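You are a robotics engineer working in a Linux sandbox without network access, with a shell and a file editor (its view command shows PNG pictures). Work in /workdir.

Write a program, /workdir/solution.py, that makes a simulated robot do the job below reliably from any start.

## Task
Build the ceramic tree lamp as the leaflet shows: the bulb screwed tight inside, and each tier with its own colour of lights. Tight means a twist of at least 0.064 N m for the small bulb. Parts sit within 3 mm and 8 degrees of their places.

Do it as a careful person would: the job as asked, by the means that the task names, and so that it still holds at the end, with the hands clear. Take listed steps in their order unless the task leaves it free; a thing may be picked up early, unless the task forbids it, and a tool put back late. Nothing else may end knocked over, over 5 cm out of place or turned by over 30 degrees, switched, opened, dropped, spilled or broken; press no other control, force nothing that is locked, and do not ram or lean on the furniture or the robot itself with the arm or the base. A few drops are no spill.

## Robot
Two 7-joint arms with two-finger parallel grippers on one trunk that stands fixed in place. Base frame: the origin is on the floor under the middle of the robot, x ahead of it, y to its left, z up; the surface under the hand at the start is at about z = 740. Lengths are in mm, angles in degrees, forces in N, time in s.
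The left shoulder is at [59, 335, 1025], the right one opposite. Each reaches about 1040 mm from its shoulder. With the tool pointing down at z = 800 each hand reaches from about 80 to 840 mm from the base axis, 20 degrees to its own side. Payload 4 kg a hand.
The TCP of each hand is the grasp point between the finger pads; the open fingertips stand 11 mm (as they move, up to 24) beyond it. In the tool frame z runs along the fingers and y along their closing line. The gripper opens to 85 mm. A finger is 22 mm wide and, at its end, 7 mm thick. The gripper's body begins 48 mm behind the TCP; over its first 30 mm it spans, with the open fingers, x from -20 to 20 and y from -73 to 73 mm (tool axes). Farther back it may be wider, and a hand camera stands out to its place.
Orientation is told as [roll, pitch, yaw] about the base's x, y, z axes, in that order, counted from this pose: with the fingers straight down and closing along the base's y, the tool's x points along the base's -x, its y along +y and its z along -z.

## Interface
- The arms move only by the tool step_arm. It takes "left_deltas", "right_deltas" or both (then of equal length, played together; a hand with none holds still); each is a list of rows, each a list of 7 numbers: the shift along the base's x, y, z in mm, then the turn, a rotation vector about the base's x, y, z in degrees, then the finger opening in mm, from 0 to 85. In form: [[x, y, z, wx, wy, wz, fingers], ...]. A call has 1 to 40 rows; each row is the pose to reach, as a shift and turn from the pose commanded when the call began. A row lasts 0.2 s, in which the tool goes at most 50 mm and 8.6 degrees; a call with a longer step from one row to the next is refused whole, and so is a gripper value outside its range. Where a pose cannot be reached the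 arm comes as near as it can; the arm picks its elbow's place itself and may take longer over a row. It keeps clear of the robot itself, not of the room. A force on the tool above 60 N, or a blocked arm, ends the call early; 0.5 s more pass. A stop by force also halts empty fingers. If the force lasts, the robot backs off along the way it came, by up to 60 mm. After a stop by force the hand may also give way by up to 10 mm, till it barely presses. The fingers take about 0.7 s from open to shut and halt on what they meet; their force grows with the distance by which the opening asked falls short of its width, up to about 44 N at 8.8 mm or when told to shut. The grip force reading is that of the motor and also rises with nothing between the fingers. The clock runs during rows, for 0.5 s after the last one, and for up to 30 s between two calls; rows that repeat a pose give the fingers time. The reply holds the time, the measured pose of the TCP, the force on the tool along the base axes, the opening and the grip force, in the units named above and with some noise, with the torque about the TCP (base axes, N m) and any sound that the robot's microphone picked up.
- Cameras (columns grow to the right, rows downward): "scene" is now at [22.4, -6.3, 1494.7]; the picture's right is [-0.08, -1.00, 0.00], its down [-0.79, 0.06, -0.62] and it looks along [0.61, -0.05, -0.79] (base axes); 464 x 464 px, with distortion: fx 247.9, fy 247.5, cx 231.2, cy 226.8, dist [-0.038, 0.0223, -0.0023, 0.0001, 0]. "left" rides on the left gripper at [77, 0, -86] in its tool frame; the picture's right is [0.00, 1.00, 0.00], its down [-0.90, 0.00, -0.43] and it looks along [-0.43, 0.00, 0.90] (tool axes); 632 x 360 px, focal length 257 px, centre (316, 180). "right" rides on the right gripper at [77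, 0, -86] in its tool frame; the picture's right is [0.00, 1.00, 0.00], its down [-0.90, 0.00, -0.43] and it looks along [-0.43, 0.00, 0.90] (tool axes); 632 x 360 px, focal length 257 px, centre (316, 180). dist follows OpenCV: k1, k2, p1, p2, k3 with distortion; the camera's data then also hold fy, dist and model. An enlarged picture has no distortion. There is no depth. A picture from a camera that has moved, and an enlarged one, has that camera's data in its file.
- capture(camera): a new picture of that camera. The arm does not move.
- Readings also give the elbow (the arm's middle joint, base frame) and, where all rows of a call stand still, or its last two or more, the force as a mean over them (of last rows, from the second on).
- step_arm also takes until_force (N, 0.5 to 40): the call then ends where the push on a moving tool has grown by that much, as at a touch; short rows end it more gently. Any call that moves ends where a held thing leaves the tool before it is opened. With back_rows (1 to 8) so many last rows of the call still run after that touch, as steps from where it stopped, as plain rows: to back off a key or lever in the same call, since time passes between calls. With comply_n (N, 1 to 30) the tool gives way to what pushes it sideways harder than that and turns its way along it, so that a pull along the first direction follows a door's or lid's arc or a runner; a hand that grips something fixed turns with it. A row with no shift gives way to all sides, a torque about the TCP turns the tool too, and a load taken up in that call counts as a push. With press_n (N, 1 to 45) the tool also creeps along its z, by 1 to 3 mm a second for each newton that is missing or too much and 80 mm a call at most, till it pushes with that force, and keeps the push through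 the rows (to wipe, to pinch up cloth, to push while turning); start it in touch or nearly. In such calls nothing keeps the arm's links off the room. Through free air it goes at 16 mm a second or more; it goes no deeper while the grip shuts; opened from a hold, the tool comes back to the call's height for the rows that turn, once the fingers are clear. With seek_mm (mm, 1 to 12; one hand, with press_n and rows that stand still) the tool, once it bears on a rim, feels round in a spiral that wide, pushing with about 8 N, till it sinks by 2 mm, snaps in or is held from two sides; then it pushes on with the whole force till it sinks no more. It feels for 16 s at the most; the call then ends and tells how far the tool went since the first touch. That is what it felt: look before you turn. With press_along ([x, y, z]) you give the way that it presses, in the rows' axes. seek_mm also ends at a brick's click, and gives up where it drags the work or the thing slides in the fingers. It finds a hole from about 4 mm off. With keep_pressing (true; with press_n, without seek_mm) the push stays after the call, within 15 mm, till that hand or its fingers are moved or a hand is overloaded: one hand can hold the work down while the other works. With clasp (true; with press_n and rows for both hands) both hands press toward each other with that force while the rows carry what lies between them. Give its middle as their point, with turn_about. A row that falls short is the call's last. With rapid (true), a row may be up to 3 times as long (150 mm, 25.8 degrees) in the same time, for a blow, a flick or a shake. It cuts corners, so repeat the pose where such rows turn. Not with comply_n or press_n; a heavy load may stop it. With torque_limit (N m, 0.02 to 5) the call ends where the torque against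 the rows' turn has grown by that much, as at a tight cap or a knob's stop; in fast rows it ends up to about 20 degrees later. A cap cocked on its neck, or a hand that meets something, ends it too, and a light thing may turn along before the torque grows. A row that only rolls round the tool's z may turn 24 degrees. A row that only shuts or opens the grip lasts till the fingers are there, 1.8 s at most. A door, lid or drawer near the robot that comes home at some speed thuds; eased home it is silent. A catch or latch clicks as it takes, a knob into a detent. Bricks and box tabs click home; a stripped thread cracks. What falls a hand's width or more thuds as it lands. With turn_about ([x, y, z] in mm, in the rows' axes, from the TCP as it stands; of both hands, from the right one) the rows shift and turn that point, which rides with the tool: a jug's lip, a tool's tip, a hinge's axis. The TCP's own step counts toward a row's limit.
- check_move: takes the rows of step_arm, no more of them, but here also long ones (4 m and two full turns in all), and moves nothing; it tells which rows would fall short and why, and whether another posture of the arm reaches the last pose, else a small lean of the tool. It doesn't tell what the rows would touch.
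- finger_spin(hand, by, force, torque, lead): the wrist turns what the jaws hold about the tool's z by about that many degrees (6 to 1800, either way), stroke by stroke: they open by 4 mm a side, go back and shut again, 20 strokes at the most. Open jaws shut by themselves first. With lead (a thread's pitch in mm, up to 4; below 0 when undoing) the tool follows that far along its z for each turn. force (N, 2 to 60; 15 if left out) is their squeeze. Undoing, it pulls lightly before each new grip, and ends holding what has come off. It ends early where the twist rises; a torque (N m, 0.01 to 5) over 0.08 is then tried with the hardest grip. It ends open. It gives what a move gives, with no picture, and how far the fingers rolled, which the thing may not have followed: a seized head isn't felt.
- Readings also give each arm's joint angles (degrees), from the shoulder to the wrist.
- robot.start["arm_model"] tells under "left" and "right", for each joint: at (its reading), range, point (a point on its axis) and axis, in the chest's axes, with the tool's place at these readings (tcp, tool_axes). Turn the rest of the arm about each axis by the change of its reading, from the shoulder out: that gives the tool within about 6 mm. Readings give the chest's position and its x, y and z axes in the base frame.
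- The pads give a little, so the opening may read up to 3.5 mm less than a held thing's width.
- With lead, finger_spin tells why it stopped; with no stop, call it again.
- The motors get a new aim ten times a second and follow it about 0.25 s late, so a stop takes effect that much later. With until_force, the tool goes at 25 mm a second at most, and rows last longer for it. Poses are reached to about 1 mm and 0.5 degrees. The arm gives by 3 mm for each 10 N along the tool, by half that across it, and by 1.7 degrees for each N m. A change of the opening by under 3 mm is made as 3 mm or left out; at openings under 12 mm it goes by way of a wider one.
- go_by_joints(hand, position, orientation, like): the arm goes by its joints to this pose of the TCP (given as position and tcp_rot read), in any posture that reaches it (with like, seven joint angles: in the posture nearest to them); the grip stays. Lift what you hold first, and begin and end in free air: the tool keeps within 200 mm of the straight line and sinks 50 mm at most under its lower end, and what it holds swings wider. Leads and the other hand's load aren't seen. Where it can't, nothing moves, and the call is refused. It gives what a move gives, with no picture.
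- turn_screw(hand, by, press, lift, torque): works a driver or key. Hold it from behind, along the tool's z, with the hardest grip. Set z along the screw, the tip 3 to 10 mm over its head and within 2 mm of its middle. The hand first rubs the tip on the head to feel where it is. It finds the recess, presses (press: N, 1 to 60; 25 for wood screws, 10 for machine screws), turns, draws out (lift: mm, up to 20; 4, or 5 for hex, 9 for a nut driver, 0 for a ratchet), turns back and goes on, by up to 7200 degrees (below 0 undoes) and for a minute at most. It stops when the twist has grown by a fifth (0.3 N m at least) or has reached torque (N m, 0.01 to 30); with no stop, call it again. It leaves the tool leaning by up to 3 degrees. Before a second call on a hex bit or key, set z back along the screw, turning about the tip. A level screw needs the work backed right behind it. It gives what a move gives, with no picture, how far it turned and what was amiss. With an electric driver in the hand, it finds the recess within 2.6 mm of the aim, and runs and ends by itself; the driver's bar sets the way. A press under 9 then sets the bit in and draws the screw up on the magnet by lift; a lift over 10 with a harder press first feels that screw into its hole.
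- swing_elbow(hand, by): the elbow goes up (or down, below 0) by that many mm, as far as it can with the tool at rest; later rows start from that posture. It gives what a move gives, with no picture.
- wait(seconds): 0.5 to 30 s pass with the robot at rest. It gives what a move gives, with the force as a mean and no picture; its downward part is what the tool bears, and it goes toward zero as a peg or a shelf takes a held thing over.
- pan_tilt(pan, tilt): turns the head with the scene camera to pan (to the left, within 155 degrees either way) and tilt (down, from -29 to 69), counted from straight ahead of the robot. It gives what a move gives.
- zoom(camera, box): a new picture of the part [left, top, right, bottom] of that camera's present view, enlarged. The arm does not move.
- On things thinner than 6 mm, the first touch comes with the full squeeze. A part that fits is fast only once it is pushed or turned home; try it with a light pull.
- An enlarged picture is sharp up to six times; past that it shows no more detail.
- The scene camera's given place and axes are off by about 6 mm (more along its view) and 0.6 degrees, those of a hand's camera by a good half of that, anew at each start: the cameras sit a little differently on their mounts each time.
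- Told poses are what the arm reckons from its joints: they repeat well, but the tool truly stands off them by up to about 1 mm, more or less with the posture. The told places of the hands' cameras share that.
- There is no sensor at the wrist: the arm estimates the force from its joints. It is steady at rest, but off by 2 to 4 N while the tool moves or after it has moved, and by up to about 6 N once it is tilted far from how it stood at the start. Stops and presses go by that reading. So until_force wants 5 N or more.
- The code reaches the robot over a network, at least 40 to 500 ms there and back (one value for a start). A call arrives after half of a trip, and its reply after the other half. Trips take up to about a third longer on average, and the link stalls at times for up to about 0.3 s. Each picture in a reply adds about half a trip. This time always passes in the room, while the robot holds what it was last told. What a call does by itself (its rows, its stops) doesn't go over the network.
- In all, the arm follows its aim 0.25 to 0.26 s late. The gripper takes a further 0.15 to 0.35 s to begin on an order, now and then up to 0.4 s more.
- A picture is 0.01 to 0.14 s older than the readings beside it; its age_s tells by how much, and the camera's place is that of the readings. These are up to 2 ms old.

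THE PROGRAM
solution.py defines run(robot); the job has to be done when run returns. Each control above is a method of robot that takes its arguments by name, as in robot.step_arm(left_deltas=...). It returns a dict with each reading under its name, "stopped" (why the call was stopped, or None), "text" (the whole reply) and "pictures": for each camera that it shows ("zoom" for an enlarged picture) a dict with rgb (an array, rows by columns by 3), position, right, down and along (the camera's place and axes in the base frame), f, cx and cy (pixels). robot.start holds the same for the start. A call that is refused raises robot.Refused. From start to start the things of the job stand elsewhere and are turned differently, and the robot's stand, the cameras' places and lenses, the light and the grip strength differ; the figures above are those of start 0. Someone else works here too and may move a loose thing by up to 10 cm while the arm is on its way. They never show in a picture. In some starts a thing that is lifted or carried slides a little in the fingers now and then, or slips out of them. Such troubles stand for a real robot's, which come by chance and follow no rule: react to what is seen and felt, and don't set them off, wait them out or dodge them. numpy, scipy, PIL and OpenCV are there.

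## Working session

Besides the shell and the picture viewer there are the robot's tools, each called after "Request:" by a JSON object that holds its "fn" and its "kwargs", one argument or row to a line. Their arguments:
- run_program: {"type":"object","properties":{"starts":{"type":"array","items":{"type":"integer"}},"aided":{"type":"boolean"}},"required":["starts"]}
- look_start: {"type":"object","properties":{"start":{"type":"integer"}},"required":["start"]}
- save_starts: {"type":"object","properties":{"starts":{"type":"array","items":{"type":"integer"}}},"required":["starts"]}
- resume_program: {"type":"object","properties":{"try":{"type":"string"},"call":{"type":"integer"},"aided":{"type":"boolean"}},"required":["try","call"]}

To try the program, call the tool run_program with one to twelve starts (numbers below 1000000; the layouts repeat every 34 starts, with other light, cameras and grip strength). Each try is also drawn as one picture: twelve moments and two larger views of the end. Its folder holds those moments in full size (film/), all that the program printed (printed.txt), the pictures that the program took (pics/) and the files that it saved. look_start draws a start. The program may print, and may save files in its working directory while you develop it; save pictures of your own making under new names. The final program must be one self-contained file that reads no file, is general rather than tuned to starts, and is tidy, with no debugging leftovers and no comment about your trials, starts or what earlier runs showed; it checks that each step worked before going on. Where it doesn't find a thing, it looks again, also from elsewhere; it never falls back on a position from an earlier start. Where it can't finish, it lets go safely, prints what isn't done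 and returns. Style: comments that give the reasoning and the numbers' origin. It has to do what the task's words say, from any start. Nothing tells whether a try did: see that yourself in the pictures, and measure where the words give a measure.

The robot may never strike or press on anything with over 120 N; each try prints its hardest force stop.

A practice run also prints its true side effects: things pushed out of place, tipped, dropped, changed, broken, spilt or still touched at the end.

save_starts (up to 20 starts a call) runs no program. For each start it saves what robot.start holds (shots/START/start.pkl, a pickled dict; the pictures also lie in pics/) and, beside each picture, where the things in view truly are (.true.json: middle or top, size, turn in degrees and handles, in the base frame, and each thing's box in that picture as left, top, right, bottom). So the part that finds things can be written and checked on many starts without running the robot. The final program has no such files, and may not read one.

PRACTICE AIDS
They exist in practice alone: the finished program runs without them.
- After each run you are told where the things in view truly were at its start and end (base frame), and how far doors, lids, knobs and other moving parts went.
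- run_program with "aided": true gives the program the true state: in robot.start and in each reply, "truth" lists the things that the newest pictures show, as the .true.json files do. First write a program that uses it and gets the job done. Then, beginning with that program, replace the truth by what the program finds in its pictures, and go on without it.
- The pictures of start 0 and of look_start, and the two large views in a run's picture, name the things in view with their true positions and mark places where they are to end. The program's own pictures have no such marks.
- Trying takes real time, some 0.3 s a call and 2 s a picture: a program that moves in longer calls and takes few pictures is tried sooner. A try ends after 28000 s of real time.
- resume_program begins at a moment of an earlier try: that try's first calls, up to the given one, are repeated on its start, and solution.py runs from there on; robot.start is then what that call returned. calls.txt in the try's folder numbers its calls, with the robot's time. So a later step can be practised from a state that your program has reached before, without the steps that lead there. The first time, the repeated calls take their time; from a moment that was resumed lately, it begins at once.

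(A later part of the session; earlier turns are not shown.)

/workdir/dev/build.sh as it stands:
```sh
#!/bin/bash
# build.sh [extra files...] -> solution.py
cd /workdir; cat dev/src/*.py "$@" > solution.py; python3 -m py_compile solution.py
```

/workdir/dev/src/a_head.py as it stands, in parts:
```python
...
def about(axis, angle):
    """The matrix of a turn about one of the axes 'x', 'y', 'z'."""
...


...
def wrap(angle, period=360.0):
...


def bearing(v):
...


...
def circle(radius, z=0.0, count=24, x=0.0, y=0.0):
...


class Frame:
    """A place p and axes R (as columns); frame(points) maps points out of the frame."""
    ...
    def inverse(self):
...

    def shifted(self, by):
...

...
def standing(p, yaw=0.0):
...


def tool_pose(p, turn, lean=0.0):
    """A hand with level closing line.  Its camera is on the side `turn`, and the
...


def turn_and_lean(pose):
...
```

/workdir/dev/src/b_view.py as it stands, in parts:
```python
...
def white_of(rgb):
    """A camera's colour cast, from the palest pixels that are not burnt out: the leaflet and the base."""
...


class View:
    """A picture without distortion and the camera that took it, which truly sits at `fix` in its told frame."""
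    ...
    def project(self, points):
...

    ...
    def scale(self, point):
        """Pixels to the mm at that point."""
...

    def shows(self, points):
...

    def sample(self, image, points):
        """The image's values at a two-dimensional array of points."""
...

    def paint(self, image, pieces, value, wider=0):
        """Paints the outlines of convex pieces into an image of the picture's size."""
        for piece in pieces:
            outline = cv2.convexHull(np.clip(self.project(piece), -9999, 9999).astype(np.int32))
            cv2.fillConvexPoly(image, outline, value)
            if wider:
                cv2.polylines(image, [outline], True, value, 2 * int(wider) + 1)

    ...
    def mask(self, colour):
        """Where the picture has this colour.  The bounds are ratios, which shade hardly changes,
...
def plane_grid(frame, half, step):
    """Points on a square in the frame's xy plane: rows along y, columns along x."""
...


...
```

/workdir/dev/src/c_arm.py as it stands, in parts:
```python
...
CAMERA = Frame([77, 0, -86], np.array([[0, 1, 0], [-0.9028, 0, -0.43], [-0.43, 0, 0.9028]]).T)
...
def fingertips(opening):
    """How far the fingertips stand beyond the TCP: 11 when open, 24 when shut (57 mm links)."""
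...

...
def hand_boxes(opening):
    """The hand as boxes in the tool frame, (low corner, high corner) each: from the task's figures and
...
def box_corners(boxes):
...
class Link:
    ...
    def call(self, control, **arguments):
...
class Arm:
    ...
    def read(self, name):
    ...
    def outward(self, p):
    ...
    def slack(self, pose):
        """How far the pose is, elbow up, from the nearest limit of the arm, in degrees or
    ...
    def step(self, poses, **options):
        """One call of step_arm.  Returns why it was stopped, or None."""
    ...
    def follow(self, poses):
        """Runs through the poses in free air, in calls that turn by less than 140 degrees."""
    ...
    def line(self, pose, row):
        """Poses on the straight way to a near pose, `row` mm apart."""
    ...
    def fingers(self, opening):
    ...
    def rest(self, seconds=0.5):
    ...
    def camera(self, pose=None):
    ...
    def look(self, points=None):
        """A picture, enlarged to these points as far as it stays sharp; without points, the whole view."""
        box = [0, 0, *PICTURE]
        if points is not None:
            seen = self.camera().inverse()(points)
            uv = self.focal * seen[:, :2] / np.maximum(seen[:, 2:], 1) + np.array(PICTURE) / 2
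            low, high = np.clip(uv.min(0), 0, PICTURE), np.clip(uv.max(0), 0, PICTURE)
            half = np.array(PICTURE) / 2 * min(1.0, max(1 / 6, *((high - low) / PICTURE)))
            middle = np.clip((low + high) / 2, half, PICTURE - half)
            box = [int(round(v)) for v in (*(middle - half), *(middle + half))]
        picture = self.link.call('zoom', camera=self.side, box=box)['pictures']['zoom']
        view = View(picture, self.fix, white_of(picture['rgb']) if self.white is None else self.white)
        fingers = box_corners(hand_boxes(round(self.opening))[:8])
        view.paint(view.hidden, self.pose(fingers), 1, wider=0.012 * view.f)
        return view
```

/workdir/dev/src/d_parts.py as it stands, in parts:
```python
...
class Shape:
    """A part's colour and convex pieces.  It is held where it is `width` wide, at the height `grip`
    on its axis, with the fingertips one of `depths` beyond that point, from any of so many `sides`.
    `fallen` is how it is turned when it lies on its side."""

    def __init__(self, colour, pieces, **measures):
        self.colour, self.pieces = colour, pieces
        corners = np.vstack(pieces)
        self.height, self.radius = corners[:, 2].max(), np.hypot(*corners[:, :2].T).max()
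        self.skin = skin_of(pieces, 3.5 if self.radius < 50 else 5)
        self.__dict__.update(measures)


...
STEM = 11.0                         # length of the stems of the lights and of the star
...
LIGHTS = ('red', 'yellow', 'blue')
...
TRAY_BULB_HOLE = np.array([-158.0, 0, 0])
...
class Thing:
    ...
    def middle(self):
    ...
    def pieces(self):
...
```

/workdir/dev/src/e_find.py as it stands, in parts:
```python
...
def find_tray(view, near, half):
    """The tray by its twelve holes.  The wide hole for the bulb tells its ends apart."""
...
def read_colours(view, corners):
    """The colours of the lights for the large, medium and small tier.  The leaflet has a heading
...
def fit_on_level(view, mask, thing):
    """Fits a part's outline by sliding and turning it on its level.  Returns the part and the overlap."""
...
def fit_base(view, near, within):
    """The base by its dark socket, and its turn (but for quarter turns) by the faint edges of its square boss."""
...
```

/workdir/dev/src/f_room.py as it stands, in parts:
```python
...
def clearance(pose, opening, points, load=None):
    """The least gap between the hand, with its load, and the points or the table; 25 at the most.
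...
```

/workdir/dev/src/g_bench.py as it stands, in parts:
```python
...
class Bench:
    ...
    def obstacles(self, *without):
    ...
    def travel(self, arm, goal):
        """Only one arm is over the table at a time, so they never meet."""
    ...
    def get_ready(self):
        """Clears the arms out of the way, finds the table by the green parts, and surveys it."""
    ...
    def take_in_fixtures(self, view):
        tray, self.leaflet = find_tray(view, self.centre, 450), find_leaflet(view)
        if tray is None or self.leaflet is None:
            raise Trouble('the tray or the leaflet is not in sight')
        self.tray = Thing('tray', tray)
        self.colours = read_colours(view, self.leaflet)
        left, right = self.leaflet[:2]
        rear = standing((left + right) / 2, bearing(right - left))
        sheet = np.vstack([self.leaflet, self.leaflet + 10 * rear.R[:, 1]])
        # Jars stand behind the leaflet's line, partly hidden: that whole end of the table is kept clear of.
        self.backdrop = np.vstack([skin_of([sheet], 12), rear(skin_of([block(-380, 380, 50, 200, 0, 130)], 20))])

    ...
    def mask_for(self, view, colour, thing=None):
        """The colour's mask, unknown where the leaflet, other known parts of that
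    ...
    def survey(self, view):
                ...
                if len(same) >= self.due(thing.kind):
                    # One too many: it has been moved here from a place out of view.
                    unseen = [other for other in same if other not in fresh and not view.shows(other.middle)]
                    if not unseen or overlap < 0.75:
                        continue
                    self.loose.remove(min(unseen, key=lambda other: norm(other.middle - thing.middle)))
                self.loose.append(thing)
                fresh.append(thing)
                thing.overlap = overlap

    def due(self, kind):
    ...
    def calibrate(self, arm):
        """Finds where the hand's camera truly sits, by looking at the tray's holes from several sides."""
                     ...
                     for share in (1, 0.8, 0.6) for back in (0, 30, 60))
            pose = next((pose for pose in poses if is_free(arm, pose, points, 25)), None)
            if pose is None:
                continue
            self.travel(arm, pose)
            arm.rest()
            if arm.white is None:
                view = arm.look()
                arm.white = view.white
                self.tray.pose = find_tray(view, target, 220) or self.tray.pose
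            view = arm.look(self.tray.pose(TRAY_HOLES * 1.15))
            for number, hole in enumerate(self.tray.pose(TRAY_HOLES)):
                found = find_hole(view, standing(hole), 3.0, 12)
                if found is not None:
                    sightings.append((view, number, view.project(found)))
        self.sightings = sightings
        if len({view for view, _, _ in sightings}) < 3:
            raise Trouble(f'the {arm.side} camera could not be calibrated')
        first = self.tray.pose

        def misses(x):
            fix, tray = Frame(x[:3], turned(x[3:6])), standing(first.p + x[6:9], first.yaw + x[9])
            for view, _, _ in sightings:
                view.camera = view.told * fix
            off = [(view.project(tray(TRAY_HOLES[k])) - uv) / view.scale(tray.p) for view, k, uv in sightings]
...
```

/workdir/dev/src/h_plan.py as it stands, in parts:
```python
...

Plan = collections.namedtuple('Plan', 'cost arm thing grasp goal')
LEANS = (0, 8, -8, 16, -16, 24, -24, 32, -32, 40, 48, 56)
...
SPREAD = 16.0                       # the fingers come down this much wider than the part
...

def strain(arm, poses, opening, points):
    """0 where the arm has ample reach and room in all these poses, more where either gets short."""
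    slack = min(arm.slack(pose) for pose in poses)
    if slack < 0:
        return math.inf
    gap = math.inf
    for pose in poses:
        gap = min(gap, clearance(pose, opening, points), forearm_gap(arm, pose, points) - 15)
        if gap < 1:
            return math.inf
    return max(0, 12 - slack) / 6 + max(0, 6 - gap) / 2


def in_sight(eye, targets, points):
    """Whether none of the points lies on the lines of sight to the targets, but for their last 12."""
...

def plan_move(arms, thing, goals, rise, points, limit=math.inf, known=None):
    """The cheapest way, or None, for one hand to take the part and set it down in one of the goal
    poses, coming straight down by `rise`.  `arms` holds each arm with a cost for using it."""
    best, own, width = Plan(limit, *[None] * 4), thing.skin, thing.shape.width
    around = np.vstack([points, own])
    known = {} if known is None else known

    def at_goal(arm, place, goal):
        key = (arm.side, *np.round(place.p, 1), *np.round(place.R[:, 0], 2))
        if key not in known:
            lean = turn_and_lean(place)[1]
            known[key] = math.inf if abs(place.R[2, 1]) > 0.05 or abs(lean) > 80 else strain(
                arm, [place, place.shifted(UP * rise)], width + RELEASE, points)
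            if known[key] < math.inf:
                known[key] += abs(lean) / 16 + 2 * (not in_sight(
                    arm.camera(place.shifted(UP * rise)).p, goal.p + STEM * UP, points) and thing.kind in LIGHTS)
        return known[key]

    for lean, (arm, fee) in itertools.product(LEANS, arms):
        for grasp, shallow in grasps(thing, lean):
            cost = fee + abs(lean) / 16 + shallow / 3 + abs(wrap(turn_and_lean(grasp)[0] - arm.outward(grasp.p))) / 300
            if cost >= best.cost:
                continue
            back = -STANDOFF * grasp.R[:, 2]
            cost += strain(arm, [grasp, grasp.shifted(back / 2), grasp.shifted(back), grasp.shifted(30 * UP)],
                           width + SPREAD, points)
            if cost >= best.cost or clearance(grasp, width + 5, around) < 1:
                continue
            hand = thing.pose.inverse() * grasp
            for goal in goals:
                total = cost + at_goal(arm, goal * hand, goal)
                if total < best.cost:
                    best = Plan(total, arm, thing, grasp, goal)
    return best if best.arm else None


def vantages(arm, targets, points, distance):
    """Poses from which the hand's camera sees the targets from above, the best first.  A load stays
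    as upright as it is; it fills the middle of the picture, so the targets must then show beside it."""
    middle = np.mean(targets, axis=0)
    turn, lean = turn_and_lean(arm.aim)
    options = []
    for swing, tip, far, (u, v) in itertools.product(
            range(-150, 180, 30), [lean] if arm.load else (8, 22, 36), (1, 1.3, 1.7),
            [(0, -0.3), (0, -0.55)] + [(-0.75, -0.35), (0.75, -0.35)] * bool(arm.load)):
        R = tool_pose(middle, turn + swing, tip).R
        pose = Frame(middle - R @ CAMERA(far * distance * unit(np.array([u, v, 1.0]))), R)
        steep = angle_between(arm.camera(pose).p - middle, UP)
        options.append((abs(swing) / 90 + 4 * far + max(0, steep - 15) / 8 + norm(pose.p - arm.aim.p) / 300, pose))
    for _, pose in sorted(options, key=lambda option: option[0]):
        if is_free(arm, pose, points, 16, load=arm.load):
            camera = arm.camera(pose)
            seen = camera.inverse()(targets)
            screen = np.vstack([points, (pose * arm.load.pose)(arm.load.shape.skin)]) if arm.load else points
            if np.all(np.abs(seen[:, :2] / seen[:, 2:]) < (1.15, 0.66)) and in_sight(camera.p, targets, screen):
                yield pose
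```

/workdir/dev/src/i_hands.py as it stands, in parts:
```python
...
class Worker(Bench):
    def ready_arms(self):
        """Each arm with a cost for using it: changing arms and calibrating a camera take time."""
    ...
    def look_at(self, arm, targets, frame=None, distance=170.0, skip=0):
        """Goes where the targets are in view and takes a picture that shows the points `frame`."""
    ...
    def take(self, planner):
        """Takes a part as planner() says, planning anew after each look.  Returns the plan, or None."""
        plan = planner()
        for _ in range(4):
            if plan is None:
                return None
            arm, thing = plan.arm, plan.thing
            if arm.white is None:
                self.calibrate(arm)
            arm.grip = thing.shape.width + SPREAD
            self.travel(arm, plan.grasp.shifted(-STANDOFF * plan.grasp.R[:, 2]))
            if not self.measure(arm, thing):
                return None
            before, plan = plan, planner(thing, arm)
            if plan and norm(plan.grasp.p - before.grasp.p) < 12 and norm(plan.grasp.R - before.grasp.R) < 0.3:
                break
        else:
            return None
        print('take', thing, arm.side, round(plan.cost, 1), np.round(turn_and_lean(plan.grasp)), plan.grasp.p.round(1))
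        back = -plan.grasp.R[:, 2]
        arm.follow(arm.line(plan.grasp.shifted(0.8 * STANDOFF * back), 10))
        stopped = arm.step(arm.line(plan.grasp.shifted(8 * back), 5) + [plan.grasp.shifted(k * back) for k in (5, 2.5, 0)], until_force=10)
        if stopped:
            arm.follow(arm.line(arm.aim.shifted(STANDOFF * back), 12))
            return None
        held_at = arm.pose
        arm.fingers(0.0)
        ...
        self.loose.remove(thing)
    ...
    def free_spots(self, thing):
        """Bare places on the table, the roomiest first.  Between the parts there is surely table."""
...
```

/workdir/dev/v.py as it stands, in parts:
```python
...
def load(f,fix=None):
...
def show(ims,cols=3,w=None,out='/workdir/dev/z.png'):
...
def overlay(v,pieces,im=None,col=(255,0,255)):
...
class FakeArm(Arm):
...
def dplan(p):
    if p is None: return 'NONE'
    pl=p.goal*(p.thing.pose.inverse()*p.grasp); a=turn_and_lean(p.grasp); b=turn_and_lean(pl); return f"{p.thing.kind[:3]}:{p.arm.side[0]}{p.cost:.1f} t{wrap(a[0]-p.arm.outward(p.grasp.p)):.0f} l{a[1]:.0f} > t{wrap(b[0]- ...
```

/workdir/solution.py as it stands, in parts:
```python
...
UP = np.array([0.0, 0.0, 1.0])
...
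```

```bash
cd /workdir && python3 - <<'E'
import re
p='dev/src/d_parts.py'; s=open(p).read()
s=s.replace('''    """A part's colour and convex pieces.  It is held where it is `width` wide, at the height `grip`
    on its axis, with the fingertips one of `depths` beyond that point, from any of so many `sides`.
    `fallen` is how it is turned when it lies on its side."""''','''    """A part's colour and convex pieces.  It is held where it is `width` wide, at the height `grip`
    on its axis, with the fingertips one of `depths` beyond that point, from any of so many `sides`.
    `fallen` is how it is turned when it lies on its side."""''')
open(p,'w').write(s)

p='dev/src/h_plan.py'; s=open(p).read()
a=s.index("Plan = collections"); b=s.index("def strain")
s=s[:a]+'''Plan = collections.namedtuple('Plan', 'cost arm thing grasp width spread goal')
LEANS = (0, 8, -8, 16, -16, 24, -24, 32, -32, 40, 48, 56)
STANDOFF = 45.0                     # the hand looks at a part from this far back along its fingers
SPREADS = (16.0, 8.0)               # the fingers come down this much wider than the part, if there is room
RELEASE = 9.0                       # and let go by opening this much


def grasps(thing, lean):
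    """The hand's poses that hold the part with this lean, each with the width held and a cost for
    being shallower than the best.  A lying bulb can also be taken by its ends, out of a tight place."""
    pose, shape = thing.pose, thing.shape
    if pose.tilt < 20:
        ways = [(pose.yaw + 360 * side / shape.sides, shape.grip, shape.width, 0) for side in range(shape.sides)]
    else:
        along = bearing(pose.R[:, 2])
        ways = [(along + turn, shape.grip, shape.width, 0) for turn in (0, 180)]
        if thing.kind == 'bulb':
            ways += [(along + turn, shape.height / 2, shape.height, 3) for turn in (90, 270)]
    for (turn, height, width, cost), depth in itertools.product(ways, shape.depths):
        hand = tool_pose(pose(height * UP), turn, lean)
        yield hand.shifted(hand.R[:, 2] * (depth - fingertips(width))), width, cost + (shape.depths[0] - depth) / 3


'''+s[b:]
a=s.index("def plan_move"); b=s.index("def vantages")
s=s[:a]+'''def plan_move(arms, thing, goals, rise, points, limit=math.inf, known=None):
    """The cheapest way, or None, for one hand to take the part and set it down in one of the goal
    poses, coming straight down by `rise`.  `arms` holds each arm with a cost for using it."""
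    best, around = Plan(limit, *[None] * 6), np.vstack([points, thing.skin])
    known = {} if known is None else known

    def at_goal(arm, place, width, goal):
        key = (arm.side, *np.round(place.p, 1), *np.round(place.R[:, 0], 2))
        if key not in known:
            lean = turn_and_lean(place)[1]
            poses = [place, place.shifted(UP * rise), place.shifted(-STANDOFF * place.R[:, 2])]
            known[key] = math.inf if abs(place.R[2, 1]) > 0.05 or abs(lean) > 85 else strain(
                arm, poses, width + RELEASE, points)
            if known[key] < math.inf:
                known[key] += abs(lean) / 16 + 2 * (thing.kind in LIGHTS and not in_sight(
                    arm.camera(poses[1]).p, goal.p + STEM * UP, points))
        return known[key]

    for lean, (arm, fee) in itertools.product(LEANS, arms):
        for grasp, width, cost in grasps(thing, lean):
            cost += fee + abs(lean) / 16 + abs(wrap(turn_and_lean(grasp)[0] - arm.outward(grasp.p))) / 300
            if cost >= best.cost:
                continue
            back = -STANDOFF * grasp.R[:, 2]
            poses = [grasp, grasp.shifted(back / 2), grasp.shifted(back), grasp.shifted(30 * UP)]
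            for rank, spread in enumerate(SPREADS):
                tight = 1.5 * rank + strain(arm, poses, width + spread, points)
                if tight < 2.5:
                    break
            cost += tight
            if cost >= best.cost or clearance(grasp, width + 5, around) < 1:
                continue
            hand = thing.pose.inverse() * grasp
            for goal in goals:
                total = cost + at_goal(arm, goal * hand, width, goal)
                if total < best.cost:
                    best = Plan(total, arm, thing, grasp, width, spread, goal)
    return best if best.arm else None


'''+s[b:]
open(p,'w').write(s)
p='dev/src/i_hands.py'; s=open(p).read()
s=s.replace("arm.grip = thing.shape.width + SPREAD","arm.grip = plan.width + plan.spread")
s=s.replace("""        back = -plan.grasp.R[:, 2]
""","""        back = -plan.grasp.R[:, 2]
        arm.grip = plan.width + plan.spread
""")
open(p,'w').write(s)
E
cat >> dev/v.py <<'E'
def layout(s):
    d=pickle.load(open(f'/workdir/dev/lay{s}.pkl','rb')); B=Worker.__new__(Worker); B.tree=[]; B.arms=[FakeArm('left'),FakeArm('right')]; B.busy=None
    B.loose=[Thing(k,Frame(p,R)) for k,p,R in d['loose']]; B.tray=Thing('tray',Frame(*d['tray'])); B.leaflet,B.backdrop,B.table,B.centre=d['leaflet'],d['backdrop'],d['table'],d['centre']; return B
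E
sed -i 's/f"{p.thing.kind\[:3\]}:{p.arm.side\[0\]}{p.cost:.1f} t/f"{p.thing.kind[:3]}:{p.arm.side[0]}{p.cost:.1f} w{p.width:.0f}+{p.spread:.0f} t/' dev/v.py
cd dev; cat > t13.py <<'E'
from v import *
import time
for s in (0,2,3,9,11,33,49,56):
    B=layout(s); t0=time.time()
    get=lambda k:[t for t in B.loose if t.kind==k]
    base=get('base')[0]; B.loose.remove(base); B.tree.append(base); b=get('bulb')[0]
    goals=[standing(base.pose(UP*36),y) for y in range(0,360,15)]
    p=plan_move(B.ready_arms(),b,goals,26,B.obstacles(b))
    goals=[standing(B.tray.pose(TRAY_BULB_HOLE-16*UP),y) for y in range(0,360,15)]
    q=plan_move(B.ready_arms(),b,goals,26,B.obstacles(b))
    r=plan_move(B.ready_arms(),b,[Frame(sp+UP*10.8,about('z',y)@b.pose.R) for sp in B.free_spots(b) for y in range(0,360,30)],26,B.obstacles(b))
    print(s,round(time.time()-t0),dplan(p),'|',dplan(q),'|',dplan(r))
E
python3 t13.py
```

```text
0 4 NONE | NONE | bul:r10.4 w58+16 t80 l-24 > t109 l-24
2 4 bul:l8.1 w22+16 t75 l-16 > t56 l74 | bul:l9.1 w22+16 t75 l-24 > t-66 l66 | bul:r4.4 w22+16 t21 l16 > t61 l16
3 3 bul:l8.2 w22+16 t122 l-16 > t-56 l74 | bul:l8.5 w22+16 t122 l-24 > t66 l66 | bul:l2.9 w22+16 t-58 l0 > t-47 l-0
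9 2 NONE | NONE | bul:r3.2 w22+16 t34 l0 > t46 l0
11 2 NONE | NONE | bul:l2.8 w22+16 t-41 l0 > t73 l-0
33 6 bul:r11.7 w22+8 t-34 l-8 > t-69 l82 | NONE | bul:l5.7 w22+8 t34 l0 > t49 l0
49 5 bul:l10.1 w22+8 t74 l-16 > t64 l74 | bul:l12.1 w22+8 t74 l-24 > t76 l66 | bul:r4.1 w22+8 t15 l0 > t49 l-0
56 2 NONE | NONE | bul:l6.2 w58+16 t90 l0 > t-18 l0
```

```bash
cd /workdir && cat > dev/dbg.py <<'E'

# ---- DEV helpers
import sys,pickle
np.set_printoptions(precision=1,suppress=True,linewidth=200)
def dump(v):
    return dict(rgb=v.rgb,position=v.told.p,right=v.told.R[:,0],down=v.told.R[:,1],along=v.told.R[:,2],f=v.f,cx=v.middle[0]+.5,cy=v.middle[1]+.5)
def truth(B,name):
    T=B.link.readings.get('truth') or []; T=T['things'] if isinstance(T,dict) else T
    return [{k:t[k] for k in ('centre','yaw','tilt','foot_top_z') if k in t} for t in T if name in t['name']]
def head(B,p,half=70):
    w=View(B.link.call('capture',camera='scene')['pictures']['scene'],B.head_fix); m=w.project(p); s=max(39,half*w.scale(p))
    return View(B.link.call('zoom',camera='scene',box=[int(x) for x in (*(m-s),*(m+s))])['pictures']['zoom'],B.head_fix,B.head_white)
def save(name,v):
    cv2.imwrite(name+'.png',v.rgb[:,:,::-1])
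def txt(B):
    return ' | '.join(l for l in B.link.readings['text'].split('\n') if not any(k in l for k in ('joint angles','elbow:','chest','head pan','truth')))
E
cat > dev/e9.py <<'E'
def run(robot):
    sys.stdout=open('log.txt','w',buffering=1)
    B=Worker(robot); B.get_ready()
    get=lambda k:[t for t in B.loose if t.kind==k]
    base=get('base')[0]; B.loose.remove(base); B.tree.append(base)
    def planner(thing=None,arm=None):
        b=thing or get('bulb')[0]
        return plan_move([(arm,0)] if arm else B.ready_arms(),b,[standing(base.pose(UP*36),y) for y in range(0,360,15)],26,B.obstacles(b))
    arm=planner().arm
    v=B.look_at(arm,base.pose(circle(23,46,4)),base.skin); save('a_base',v); base.pose=fit_base(v,base.pose,25); print('base',base.pose.p,base.pose.yaw,truth(B,'base'))
    plan=B.take(planner); arm=plan.arm
    place=plan.goal*arm.load.pose.inverse()
    B.travel(arm,place.shifted(UP*26)); arm.rest()
    v=arm.look(np.vstack([(arm.pose*arm.load.pose)(arm.load.shape.skin),base.pose(circle(25,46))])); 
    im=v.rgb.copy()
    for pc in arm.load.shape.pieces: cv2.polylines(im,[cv2.convexHull(v.project((arm.pose*arm.load.pose)(pc)).astype(np.int32))],True,(255,0,255))
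    v.rgb=im; save('b_hover',v); print('hover',(arm.pose*arm.load.pose).p,truth(B,'bulb'))
    save('c_head',head(B,plan.goal.p+20*UP))
    st=arm.step(arm.line(place.shifted(-UP*12),1.0),until_force=6); print('lower',st,(arm.pose*arm.load.pose).p,txt(B))
    arm.rest(); print((arm.pose*arm.load.pose).p,arm.read('ft_force'))
    save('d_in',arm.look(base.pose(circle(25,46)))); print(truth(B,'bulb'))
    arm.fingers(31); arm.rest(); save('e_rel',arm.look(base.pose(circle(45,56)))); print(truth(B,'bulb'))
    arm.follow(arm.line(arm.aim.shifted(-45*arm.aim.R[:,2]),8)); arm.load=None
    bulb=Thing('bulb',plan.goal); B.tree.append(bulb)
    arm.rest(2); save('f_back',arm.look(bulb.skin)); print(truth(B,'bulb'),truth(B,'base'))
    save('g_head',head(B,plan.goal.p+20*UP))
    for a in B.arms:
        for turn in range(-90,91,30):
            p=tool_pose(base.pose(UP*(36+44)),a.outward(base.pose.p)+turn); print(a.side,turn,round(a.slack(p),1),end='; ')
    print()
    arm=max(B.arms,key=lambda a:a.slack(tool_pose(base.pose(UP*80),a.outward(base.pose.p))))
    if arm.white is None: B.calibrate(arm)
    arm.grip=40
    p=tool_pose(base.pose(UP*(36+30+fingertips(21.6))),arm.outward(base.pose.p))
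    B.travel(arm,p.shifted(UP*35)); arm.rest(); save('h_top',arm.look(np.vstack([bulb.skin,base.pose(circle(25,46))]))); print(truth(B,'bulb'))
    print(arm.step(arm.line(p,4),until_force=8))
    for i in range(5):
        r=B.link.call('finger_spin',hand=arm.side,by=360,force=15,torque=0.1,lead=2.6); arm.aim=arm.pose; print(i,txt(B))
        save(f'i_spin{i}',arm.look(base.pose(circle(35,46)))); print(truth(B,'bulb'),truth(B,'base'))
        if r['stopped']: break
    arm.grip=40; arm.follow(arm.line(arm.aim.shifted(UP*50),10))
E
dev/build.sh dev/dbg.py dev/e9.py
```

```text
(no output)
```

Request:
{"fn": "run_program", "kwargs": {
  "starts": [3],
  "aided": true
}}

```text
start 3: the program crashed; ended at 109 s after 66 calls; force stops 0; side effects: none; picture: runs/016_start3/film.png
truly, at the start (base frame, mm): lamp base middle [715.0, -133.0, 763.0], turned -142.0 degrees; large tree tier middle [859.0, 0.0, 770.0], turned 25.0 degrees; red twist light middle [477.0, -42.0, 758.0], turned -88.0 degrees; red twist light middle [602.0, 93.0, 758.0], turned -167.0 degrees; red twist light middle [512.0, 3.0, 758.0], turned -106.0 degrees; red twist light middle [654.0, 156.0, 758.0], turned 10.0 degrees; medium tree tier middle [594.0, -248.0, 769.0], turned -141.0 degrees; yellow twist light middle [540.0, 20.0, 758.0], turned -53.0 degrees; yellow twist light middle [651.0, -42.0, 758.0], turned 141.0 degrees; yellow twist light middle [411.0, -89.0, 758.0], turned 109.0 degrees; yellow twist light middle [747.0, 123.0, 758.0], turned 158.0 degrees; small tree tier middle [407.0, -225.0, 768.0], turned -47.0 degrees; blue twist light middle [715.0, 144.0, 758.0], turned -122.0 degrees; blue twist light middle [395.0, -141.0, 758.0], turned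 51.0 degrees; blue twist light middle [744.0, 223.0, 758.0], turned 12.0 degrees; blue twist light middle [528.0, -107.0, 765.0], turned -135.0 degrees
truly, at the end (base frame, mm): lamp base middle [715.0, -133.0, 763.0], turned -142.0 degrees; large tree tier middle [859.0, 0.0, 770.0], turned 25.0 degrees; red twist light middle [477.0, -42.0, 758.0], turned -88.0 degrees; red twist light middle [602.0, 93.0, 758.0], turned -167.0 degrees; red twist light middle [512.0, 3.0, 758.0], turned -106.0 degrees; red twist light middle [654.0, 156.0, 758.0], turned 10.0 degrees; medium tree tier middle [594.0, -248.0, 769.0], turned -141.0 degrees; yellow twist light middle [540.0, 20.0, 758.0], turned -53.0 degrees; yellow twist light middle [651.0, -42.0, 758.0], turned 141.0 degrees; yellow twist light middle [411.0, -89.0, 758.0], turned 109.0 degrees; yellow twist light middle [747.0, 123.0, 758.0], turned 158.0 degrees; small tree tier middle [407.0, -225.0, 768.0], turned -47.0 degrees; blue twist light middle [715.0, 144.0, 758.0], turned -122.0 degrees; blue twist light middle [395.0, -141.0, 758.0], turned 51.0 degrees; blue twist light middle [744.0, 223.0, 758.0], turned 12.0 degrees; blue twist light middle [528.0, -107.0, 765.0], turned -135.0 degrees
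Traceback (most recent call last):
  File "solution.py", line 1315, in run
    plan=B.take(planner); arm=plan.arm
                              ^^^^^^^^
AttributeError: 'NoneType' object has no attribute 'arm'
```

```bash
cd /workdir/runs/016_start3 && cat log.txt; ls pics | tail -8; tail -12 calls.txt | cut -c1-220; cd ../../dev; python3 mont.py 2 700 $(ls ../runs/016_start3/pics/*.png | tail -3) ../runs/016_start3/a_base.png; cat mont.py
```

```text
calibration right [-3.1  2.2  3.5  0.1 -0.3 -0.   1.6  5.3  1.4 -0. ] [588.1 -14.7 759.4] 59 0.09712861329660201
calibration left [-2.3  1.  -0.5  0.2 -0.1  0.1  1.9  1.8  0.4 -0. ] [588.5 -15.2 758.4] 60 0.07047104095048355
base [ 714.8 -132.2  740. ] 38.58166391563356 [{'centre': [715.0, -133.0, 763.0], 'yaw': -142.0, 'tilt': 0, 'foot_top_z': [740.0, 786.0]}]
  refit red light 0.9 (array([-0.7, -1.3,  0. ]), 0.0) [-0.7 -1.3  0. ]
  refit yellow light 0.94 (array([-1.9, -1.5,  0. ]), 0.0) [-1.9 -1.5  0. ]
  refit blue light 0.96 (array([-1.2, -1.2,  0. ]), 0.0) [-1.2 -1.2  0. ]
  refit blue light 0.93 (array([-1.4, -2. ,  0. ]), 0.0) [-1.4 -2.   0. ]
  refit bulb 0.47 (array([-17.9, -14.8,   0. ]), -26.2) [-17.9 -14.8   0. ]
073_zoom.json
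073_zoom.png
076_zoom.json
076_zoom.png
080_zoom.json
080_zoom.png
081_zoom.json
081_zoom.png
55 93.5 s wait
56 93.7 s zoom
57 96.6 s step_arm
58 97.7 s wait
59 97.9 s zoom
60 101.0 s step_arm
61 102.2 s wait
62 102.4 s zoom
63 107.1 s step_arm
64 108.2 s wait
65 108.4 s zoom
66 109.3 s zoom
import sys,glob
from PIL import Image, ImageDraw
def mont(files,out='/workdir/dev/z.png',cols=3,w=632):
    a=[Image.open(f).convert('RGB') for f in files]
    a=[x.resize((w,int(x.height*w/x.width)),Image.LANCZOS) for x in a]
    h=max(x.height for x in a); rows=(len(a)+cols-1)//cols
    W=Image.new('RGB',(w*cols,h*rows))
    for i,x in enumerate(a):
        ImageDraw.Draw(x).text((3,3),files[i].split('/')[-1],fill=(255,255,0))
        W.paste(x,((i%cols)*w,(i//cols)*h))
    W.save(out)
if __name__=='__main__':
    mont(sys.argv[3:],cols=int(sys.argv[1]),w=int(sys.argv[2]))
```

View /workdir/dev/z.png

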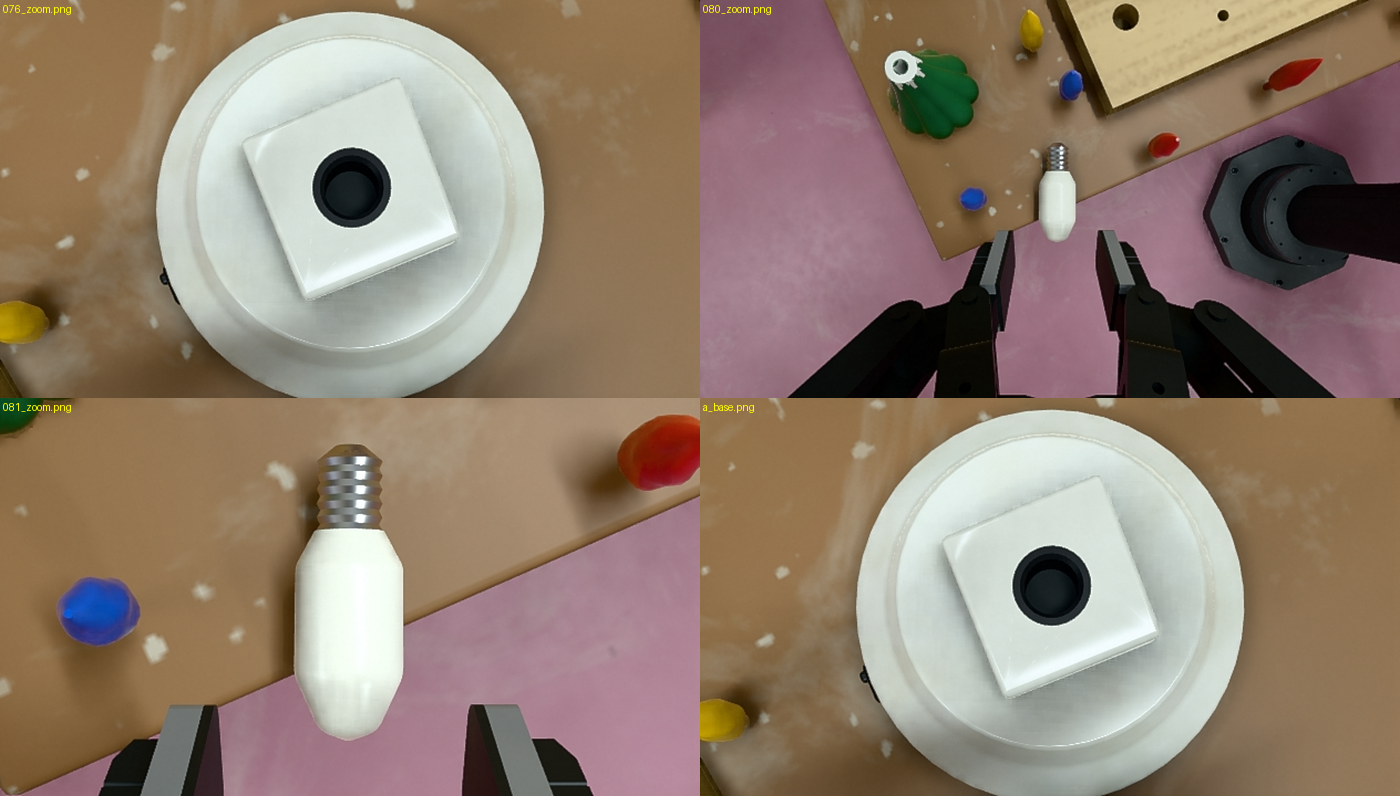

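```bash
cd /workdir/dev && cat > t14.py <<'E'
from v import *
v=load('../runs/016_start3/pics/081_zoom.png'); w=load('../runs/016_start3/pics/080_zoom.png')
B=layout(3); b=[t for t in B.loose if t.kind=='bulb'][0]
for t in B.loose: t.pose.p+=(-13,-1,0)
v.white=w.white=white_of(load('../runs/016_start3/pics/076_zoom.png').rgb)
m=B.mask_for(v,'white',b)
f,o=fit_on_level(v,m,b); print(o,f.pose.p-b.pose.p)
show([overlay(v,f.pieces,overlay(v,b.pieces),(0,255,0)),m*100,v.mask('white')*100,B.mask_for(w,'white',b)*100],2)
E
python3 t14.py
```

```text
0.8173468894435618 [-4.61 -5.3   0.  ]
```

View /workdir/dev/z.png

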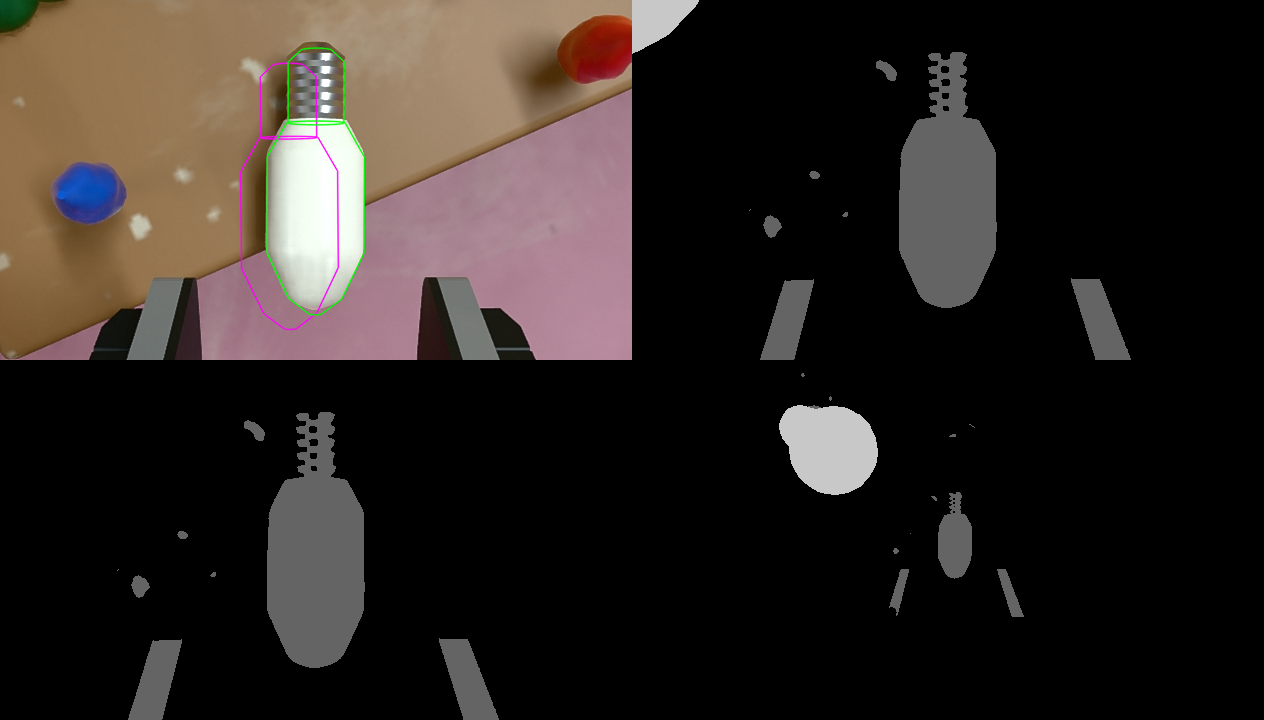

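```bash
cd /workdir/dev && cat > t14.py <<'E'
from v import *
import os
fs=sorted(glob.glob('../runs/016_start3/pics/*_zoom.png'))
ims=[]
for f in fs:
    v=load(f)
    if v.f<270 and v.size[0]==632: print(f,white_of(v.rgb)); ims.append(v.rgb)
v=load('../runs/016_start3/pics/081_zoom.png')
hand=v.told*CAMERA.inverse()
v.paint(v.hidden,hand(box_corners(hand_boxes(38)[:8])),1,wider=0.012*v.f)
show(ims+[v.rgb*(1-v.hidden[...,None])],2)
E
python3 t14.py
```

```text
../runs/016_start3/pics/025_zoom.png [1.04 1.   0.85]
../runs/016_start3/pics/053_zoom.png [1.05 1.   0.83]
../runs/016_start3/pics/080_zoom.png [1.01 1.   0.9 ]
```

View /workdir/dev/z.png

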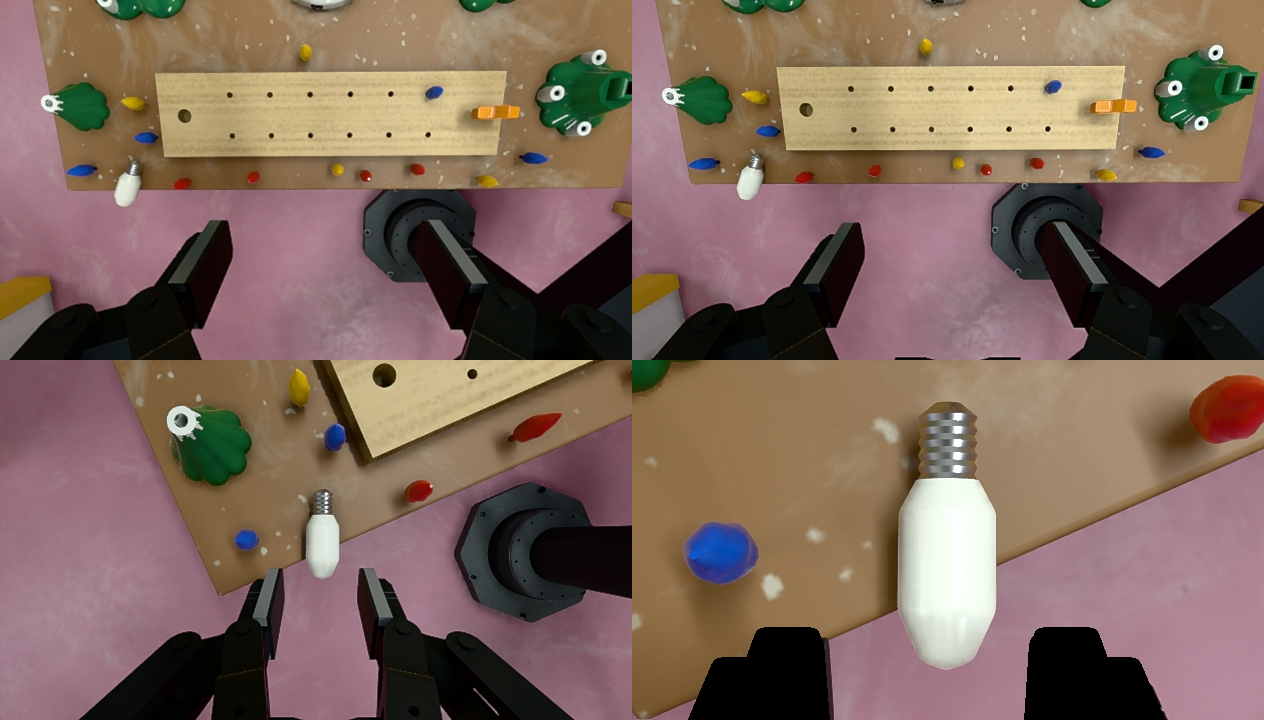

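```bash
cd /workdir/dev && cat > t14.py <<'E'
from v import *
def wood(v,tray):
    pts=tray(np.stack(np.broadcast_arrays(np.linspace(-130,130,60)[None],np.linspace(-35,35,20)[:,None],0),-1))
    c=np.median(v.sample(v.rgb,pts)[v.shows(pts)],axis=0); return c/c[1],c[1]
R='../runs/016_start3/pics/'
fs=sorted(glob.glob(R+'*_zoom.png'))
tray=standing((588.3,-15,758),48)
v=load(R+'053_zoom.png'); tray=find_tray(v,tray.p,220)
print('left base white',white_of(load(R+'076_zoom.png').rgb))
for f in fs:
    v=load(f)
    if v.shows(tray.p): print(f[-12:],v.size,*wood(v,tray))
print(white_of(load(R+'000_scene.png').rgb))
for s in (0,2,3,9,11,33,49,56):
    v=View(pickle.load(open(f'../runs/012_start{s}/over.pkl','rb'))); B=layout(s); w=white_of(v.rgb); print(s,w,wood(v,B.tray.pose)[0]/w)
E
python3 t14.py
```

```text
left base white [0.95 1.   0.98]
012_zoom.png [464 464] [1.12 1.   0.74] 211.0
025_zoom.png [632 360] [1.13 1.   0.73] 183.0
026_zoom.png [632 360] [1.12 1.   0.73] 196.0
030_zoom.png [632 360] [1.13 1.   0.72] 178.0
034_zoom.png [632 360] [1.12 1.   0.73] 187.5
037_zoom.png [632 360] [1.12 1.   0.72] 165.0
042_zoom.png [632 360] [1.13 1.   0.72] 182.0
046_zoom.png [632 360] [1.12 1.   0.71] 161.0
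053_zoom.png [632 360] [1.1  1.   0.74] 195.0
054_zoom.png [632 360] [1.11 1.   0.74] 194.0
058_zoom.png [632 360] [1.11 1.   0.72] 157.0
062_zoom.png [632 360] [1.1  1.   0.74] 211.0
065_zoom.png [632 360] [1.11 1.   0.72] 167.0
069_zoom.png [632 360] [1.11 1.   0.73] 158.0
073_zoom.png [632 360] [1.13 1.   0.72] 141.5
[0.96 1.   1.01]
0 [0.96 1.   0.97] [1.14 1.   0.76]
2 [0.97 1.   0.95] [1.15 1.   0.75]
3 [0.98 1.   0.98] [1.14 1.   0.76]
9 [0.97 1.   0.93] [1.15 1.   0.75]
11 [0.98 1.   0.94] [1.17 1.   0.74]
33 [1.02 1.   0.93] [1.16 1.   0.75]
49 [1.2  1.   0.84] [1.17 1.   0.74]
56 [1.01 1.   0.94] [1.18 1.   0.73]
```

```bash
cd /workdir && python3 - <<'E'
p='dev/src/b_view.py'; s=open(p).read()
s=s.replace('''    def paint(self, image''','''    def tint(self, points):
        """The middling colour at a two-dimensional array of points, with green as 1."""
        colour = np.median(self.sample(self.rgb, points)[self.shows(points)], axis=0)
        return colour / colour[1]

    def paint(self, image''',1)
open(p,'w').write(s)
p='dev/src/c_arm.py'; s=open(p).read()
s=s.replace("view = View(picture, self.fix, white_of(picture['rgb']) if self.white is None else self.white)","view = View(picture, self.fix, 1.0 if self.white is None else self.white)")
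open(p,'w').write(s)
p='dev/src/g_bench.py'; s=open(p).read()
s=s.replace('''        self.colours = read_colours(view, self.leaflet)
''','''        self.wood = view.tint(plane_grid(tray, 36, 3)) / view.white      # a colour card for the hands' cameras
        self.colours = read_colours(view, self.leaflet)
''')
s=s.replace('''                arm.white = view.white
                self.tray.pose = find_tray(view, target, 220) or self.tray.pose
''','''                self.tray.pose = find_tray(view, target, 220) or self.tray.pose
                arm.white = view.tint(plane_grid(self.tray.pose, 36, 3)) / self.wood
''')
s=s.replace("        self.sightings = sightings\n","")
s=s.replace("                thing.overlap = overlap\n","")
open(p,'w').write(s)
E
dev/build.sh dev/dbg.py dev/e9.py
```

```text
(no output)
```

Request:
{"fn": "run_program", "kwargs": {
  "starts": [3],
  "aided": true
}}

```text
start 3: the program ran to its end; ended at 252 s after 101 calls; force stops 0; side effects: none; picture: runs/017_start3/film.png
truly, at the start (base frame, mm): lamp base middle [715.0, -133.0, 763.0], turned -142.0 degrees; large tree tier middle [859.0, 0.0, 770.0], turned 25.0 degrees; red twist light middle [477.0, -42.0, 758.0], turned -88.0 degrees; red twist light middle [602.0, 93.0, 758.0], turned -167.0 degrees; red twist light middle [512.0, 3.0, 758.0], turned -106.0 degrees; red twist light middle [654.0, 156.0, 758.0], turned 10.0 degrees; medium tree tier middle [594.0, -248.0, 769.0], turned -141.0 degrees; yellow twist light middle [540.0, 20.0, 758.0], turned -53.0 degrees; yellow twist light middle [651.0, -42.0, 758.0], turned 141.0 degrees; yellow twist light middle [411.0, -89.0, 758.0], turned 109.0 degrees; yellow twist light middle [747.0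, 123.0, 758.0], turned 158.0 degrees; small tree tier middle [407.0, -225.0, 768.0], turned -47.0 degrees; blue twist light middle [715.0, 144.0, 758.0], turned -122.0 degrees; blue twist light middle [395.0, -141.0, 758.0], turned 51.0 degrees; blue twist light middle [744.0, 223.0, 758.0], turned 12.0 degrees; blue twist light middle [528.0, -107.0, 765.0], turned -135.0 degrees
truly, at the end (base frame, mm): lamp base middle [713.0, -132.0, 763.0], turned -147.0 degrees; large tree tier middle [859.0, 0.0, 770.0], turned 25.0 degrees; red twist light middle [477.0, -42.0, 758.0], turned -88.0 degrees; red twist light middle [602.0, 93.0, 758.0], turned -167.0 degrees; red twist light middle [512.0, 3.0, 758.0], turned -106.0 degrees; red twist light middle [654.0, 156.0, 758.0], turned 10.0 degrees; medium tree tier middle [594.0, -248.0, 769.0], turned -141.0 degrees; yellow twist light middle [540.0, 20.0, 758.0], turned -53.0 degrees; yellow twist light middle [651.0, -42.0, 758.0], turned 141.0 degrees; yellow twist light middle [411.0, -89.0, 758.0], turned 109.0 degrees; yellow twist light middle [747.0, 123.0, 758.0], turned 158.0 degrees; small tree tier middle [407.0, -225.0, 768.0], turned -47.0 degrees; blue twist light middle [715.0, 144.0, 758.0], turned -122.0 degrees; blue twist light middle [395.0, -141.0, 758.0], turned 51.0 degrees; blue twist light middle [744.0, 223.0, 758.0], turned 12.0 degrees; blue twist light middle [528.0, -107.0, 765.0], turned -135.0 degrees
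```

```bash
cd /workdir/runs/017_start3 && cut -c1-700 log.txt | sed 's/right_position.*right_grasp_force/R../' | head -50; cd ../../dev; python3 mont.py 3 560 ../runs/017_start3/[b-i]_*.png
```

```text
calibration right [-3.5  2.1  3.5  0.1 -0.2  0.   1.3  5.2  1.4 -0. ] [588.1 -14.7 759.5] 59 0.11326988722607385
calibration left [-2.2  0.3 -0.2  0.  -0.1  0.1  1.9  2.  -0.  -0.1] [588.6 -15.3 758. ] 60 0.07563856995665152
base [ 714.8 -132.3  740. ] 38.44856480276259 [{'centre': [715.0, -133.0, 763.0], 'yaw': -142.0, 'tilt': 0, 'foot_top_z': [740.0, 786.0]}]
  refit red light 0.94 (array([-0.9, -1.1,  0. ]), 0.0) [-0.9 -1.1  0. ]
  refit yellow light 0.93 (array([-2.2, -1.7,  0. ]), 0.0) [-2.2 -1.7  0. ]
  refit blue light 0.89 (array([-1.4, -1.4,  0. ]), 0.0) [-1.4 -1.4  0. ]
  refit blue light 0.88 (array([-1.6, -1.9,  0. ]), 0.0) [-1.6 -1.9  0. ]
  refit bulb 0.85 (array([-1.9, -0.8,  0. ]), 0.4) [-1.9 -0.8  0. ]
take bulb left 7.6 [-69.  24.] [694.6 217.1 769.5]
  gripped 22.0 33.8 [-0.6  0.1  0.2] [-0.2 -0.4  0.1] [ 0.  -1.5  0.9]
  lifted 22.0 
hover [ 715.  -132.3  802.1] []
lower stopped in row 29 (left hand): the force on the tool changed by as much as was asked; the commanded pose now lies on the row's line, as far along as the tool got [ 714.7 -133.1  779. ] time: 134.7 | left_position: [714.9, -114.2, 822.0] | left_tcp_rot: [0.5, -66.2, -90.5] | left_ft_force: [0.5, -2.8, 0.5] | left_wrist_torque: [0.01, -0.09, -0.07] | left_grip_width: 22.0 | left_grasp_force: 33.9 | R..: 0.1 | left joints allow a turn about the tool's z of: [270.0, -110.0] | stopped in row 29 (le
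[ 714.7 -133.1  779. ] [ 0.8 -4.4 -0.1]
[]
[]
[] [{'centre': [715.0, -133.0, 763.0], 'yaw': -142.0, 'tilt': 0, 'foot_top_z': [740.0, 786.0]}]
left -90 -84.0; left -60 -84.0; left -30 -84.0; left 0 -84.0; left 30 -84.0; left 60 -84.0; left 90 -84.0; right -90 30.7; right -60 30.7; right -30 30.7; right 0 30.7; right 30 30.7; right 60 30.7; right 90 30.7; 
[]
None
0 time: 191.4 | left_position: [289.7, 527.7, 1079.8] | left_tcp_rot: [0.0, 0.1, -140.3] | left_ft_force: [1.3, -0.9, -0.3] | left_mean force: [1.19, -0.89, -0.26] | left_wrist_torque: [0.13, 0.08, 0.03] | left_grip_width: 31.6 | left_grasp_force: 0.0 | R..: 0.0 | fingers rolled: 360.0 | strokes: 4
[] [{'centre': [715.0, -133.0, 763.0], 'yaw': -142.0, 'tilt': 0, 'foot_top_z': [740.0, 786.0]}]
1 time: 224.1 | left_position: [289.7, 527.7, 1079.8] | left_tcp_rot: [0.0, 0.1, -140.3] | left_ft_force: [1.1, -0.4, 0.4] | left_mean force: [1.07, -0.44, 0.49] | left_wrist_torque: [-0.03, 0.11, 0.02] | left_grip_width: 31.6 | left_grasp_force: 0.1 | R..: 0.1 | fingers rolled: 360.0 | strokes: 4
[] [{'centre': [714.0, -133.0, 763.0], 'yaw': -144.0, 'tilt': 0, 'foot_top_z': [740.0, 786.0]}]
2 time: 249.9 | left_position: [289.7, 527.7, 1079.8] | left_tcp_rot: [0.0, 0.1, -140.3] | left_ft_force: [0.7, -0.4, 0.6] | left_mean force: [0.84, -0.47, 0.59] | left_wrist_torque: [-0.04, 0.05, 0.03] | left_grip_width: 31.6 | left_grasp_force: 0.0 | R..: 0.0 | fingers rolled: 171.0 | strokes: 4 | stopped: the twist at the wrist rose to the torque asked for
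[] [{'centre': [713.0, -132.0, 763.0], 'yaw': -147.0, 'tilt': 0, 'foot_top_z': [740.0, 786.0]}]
```

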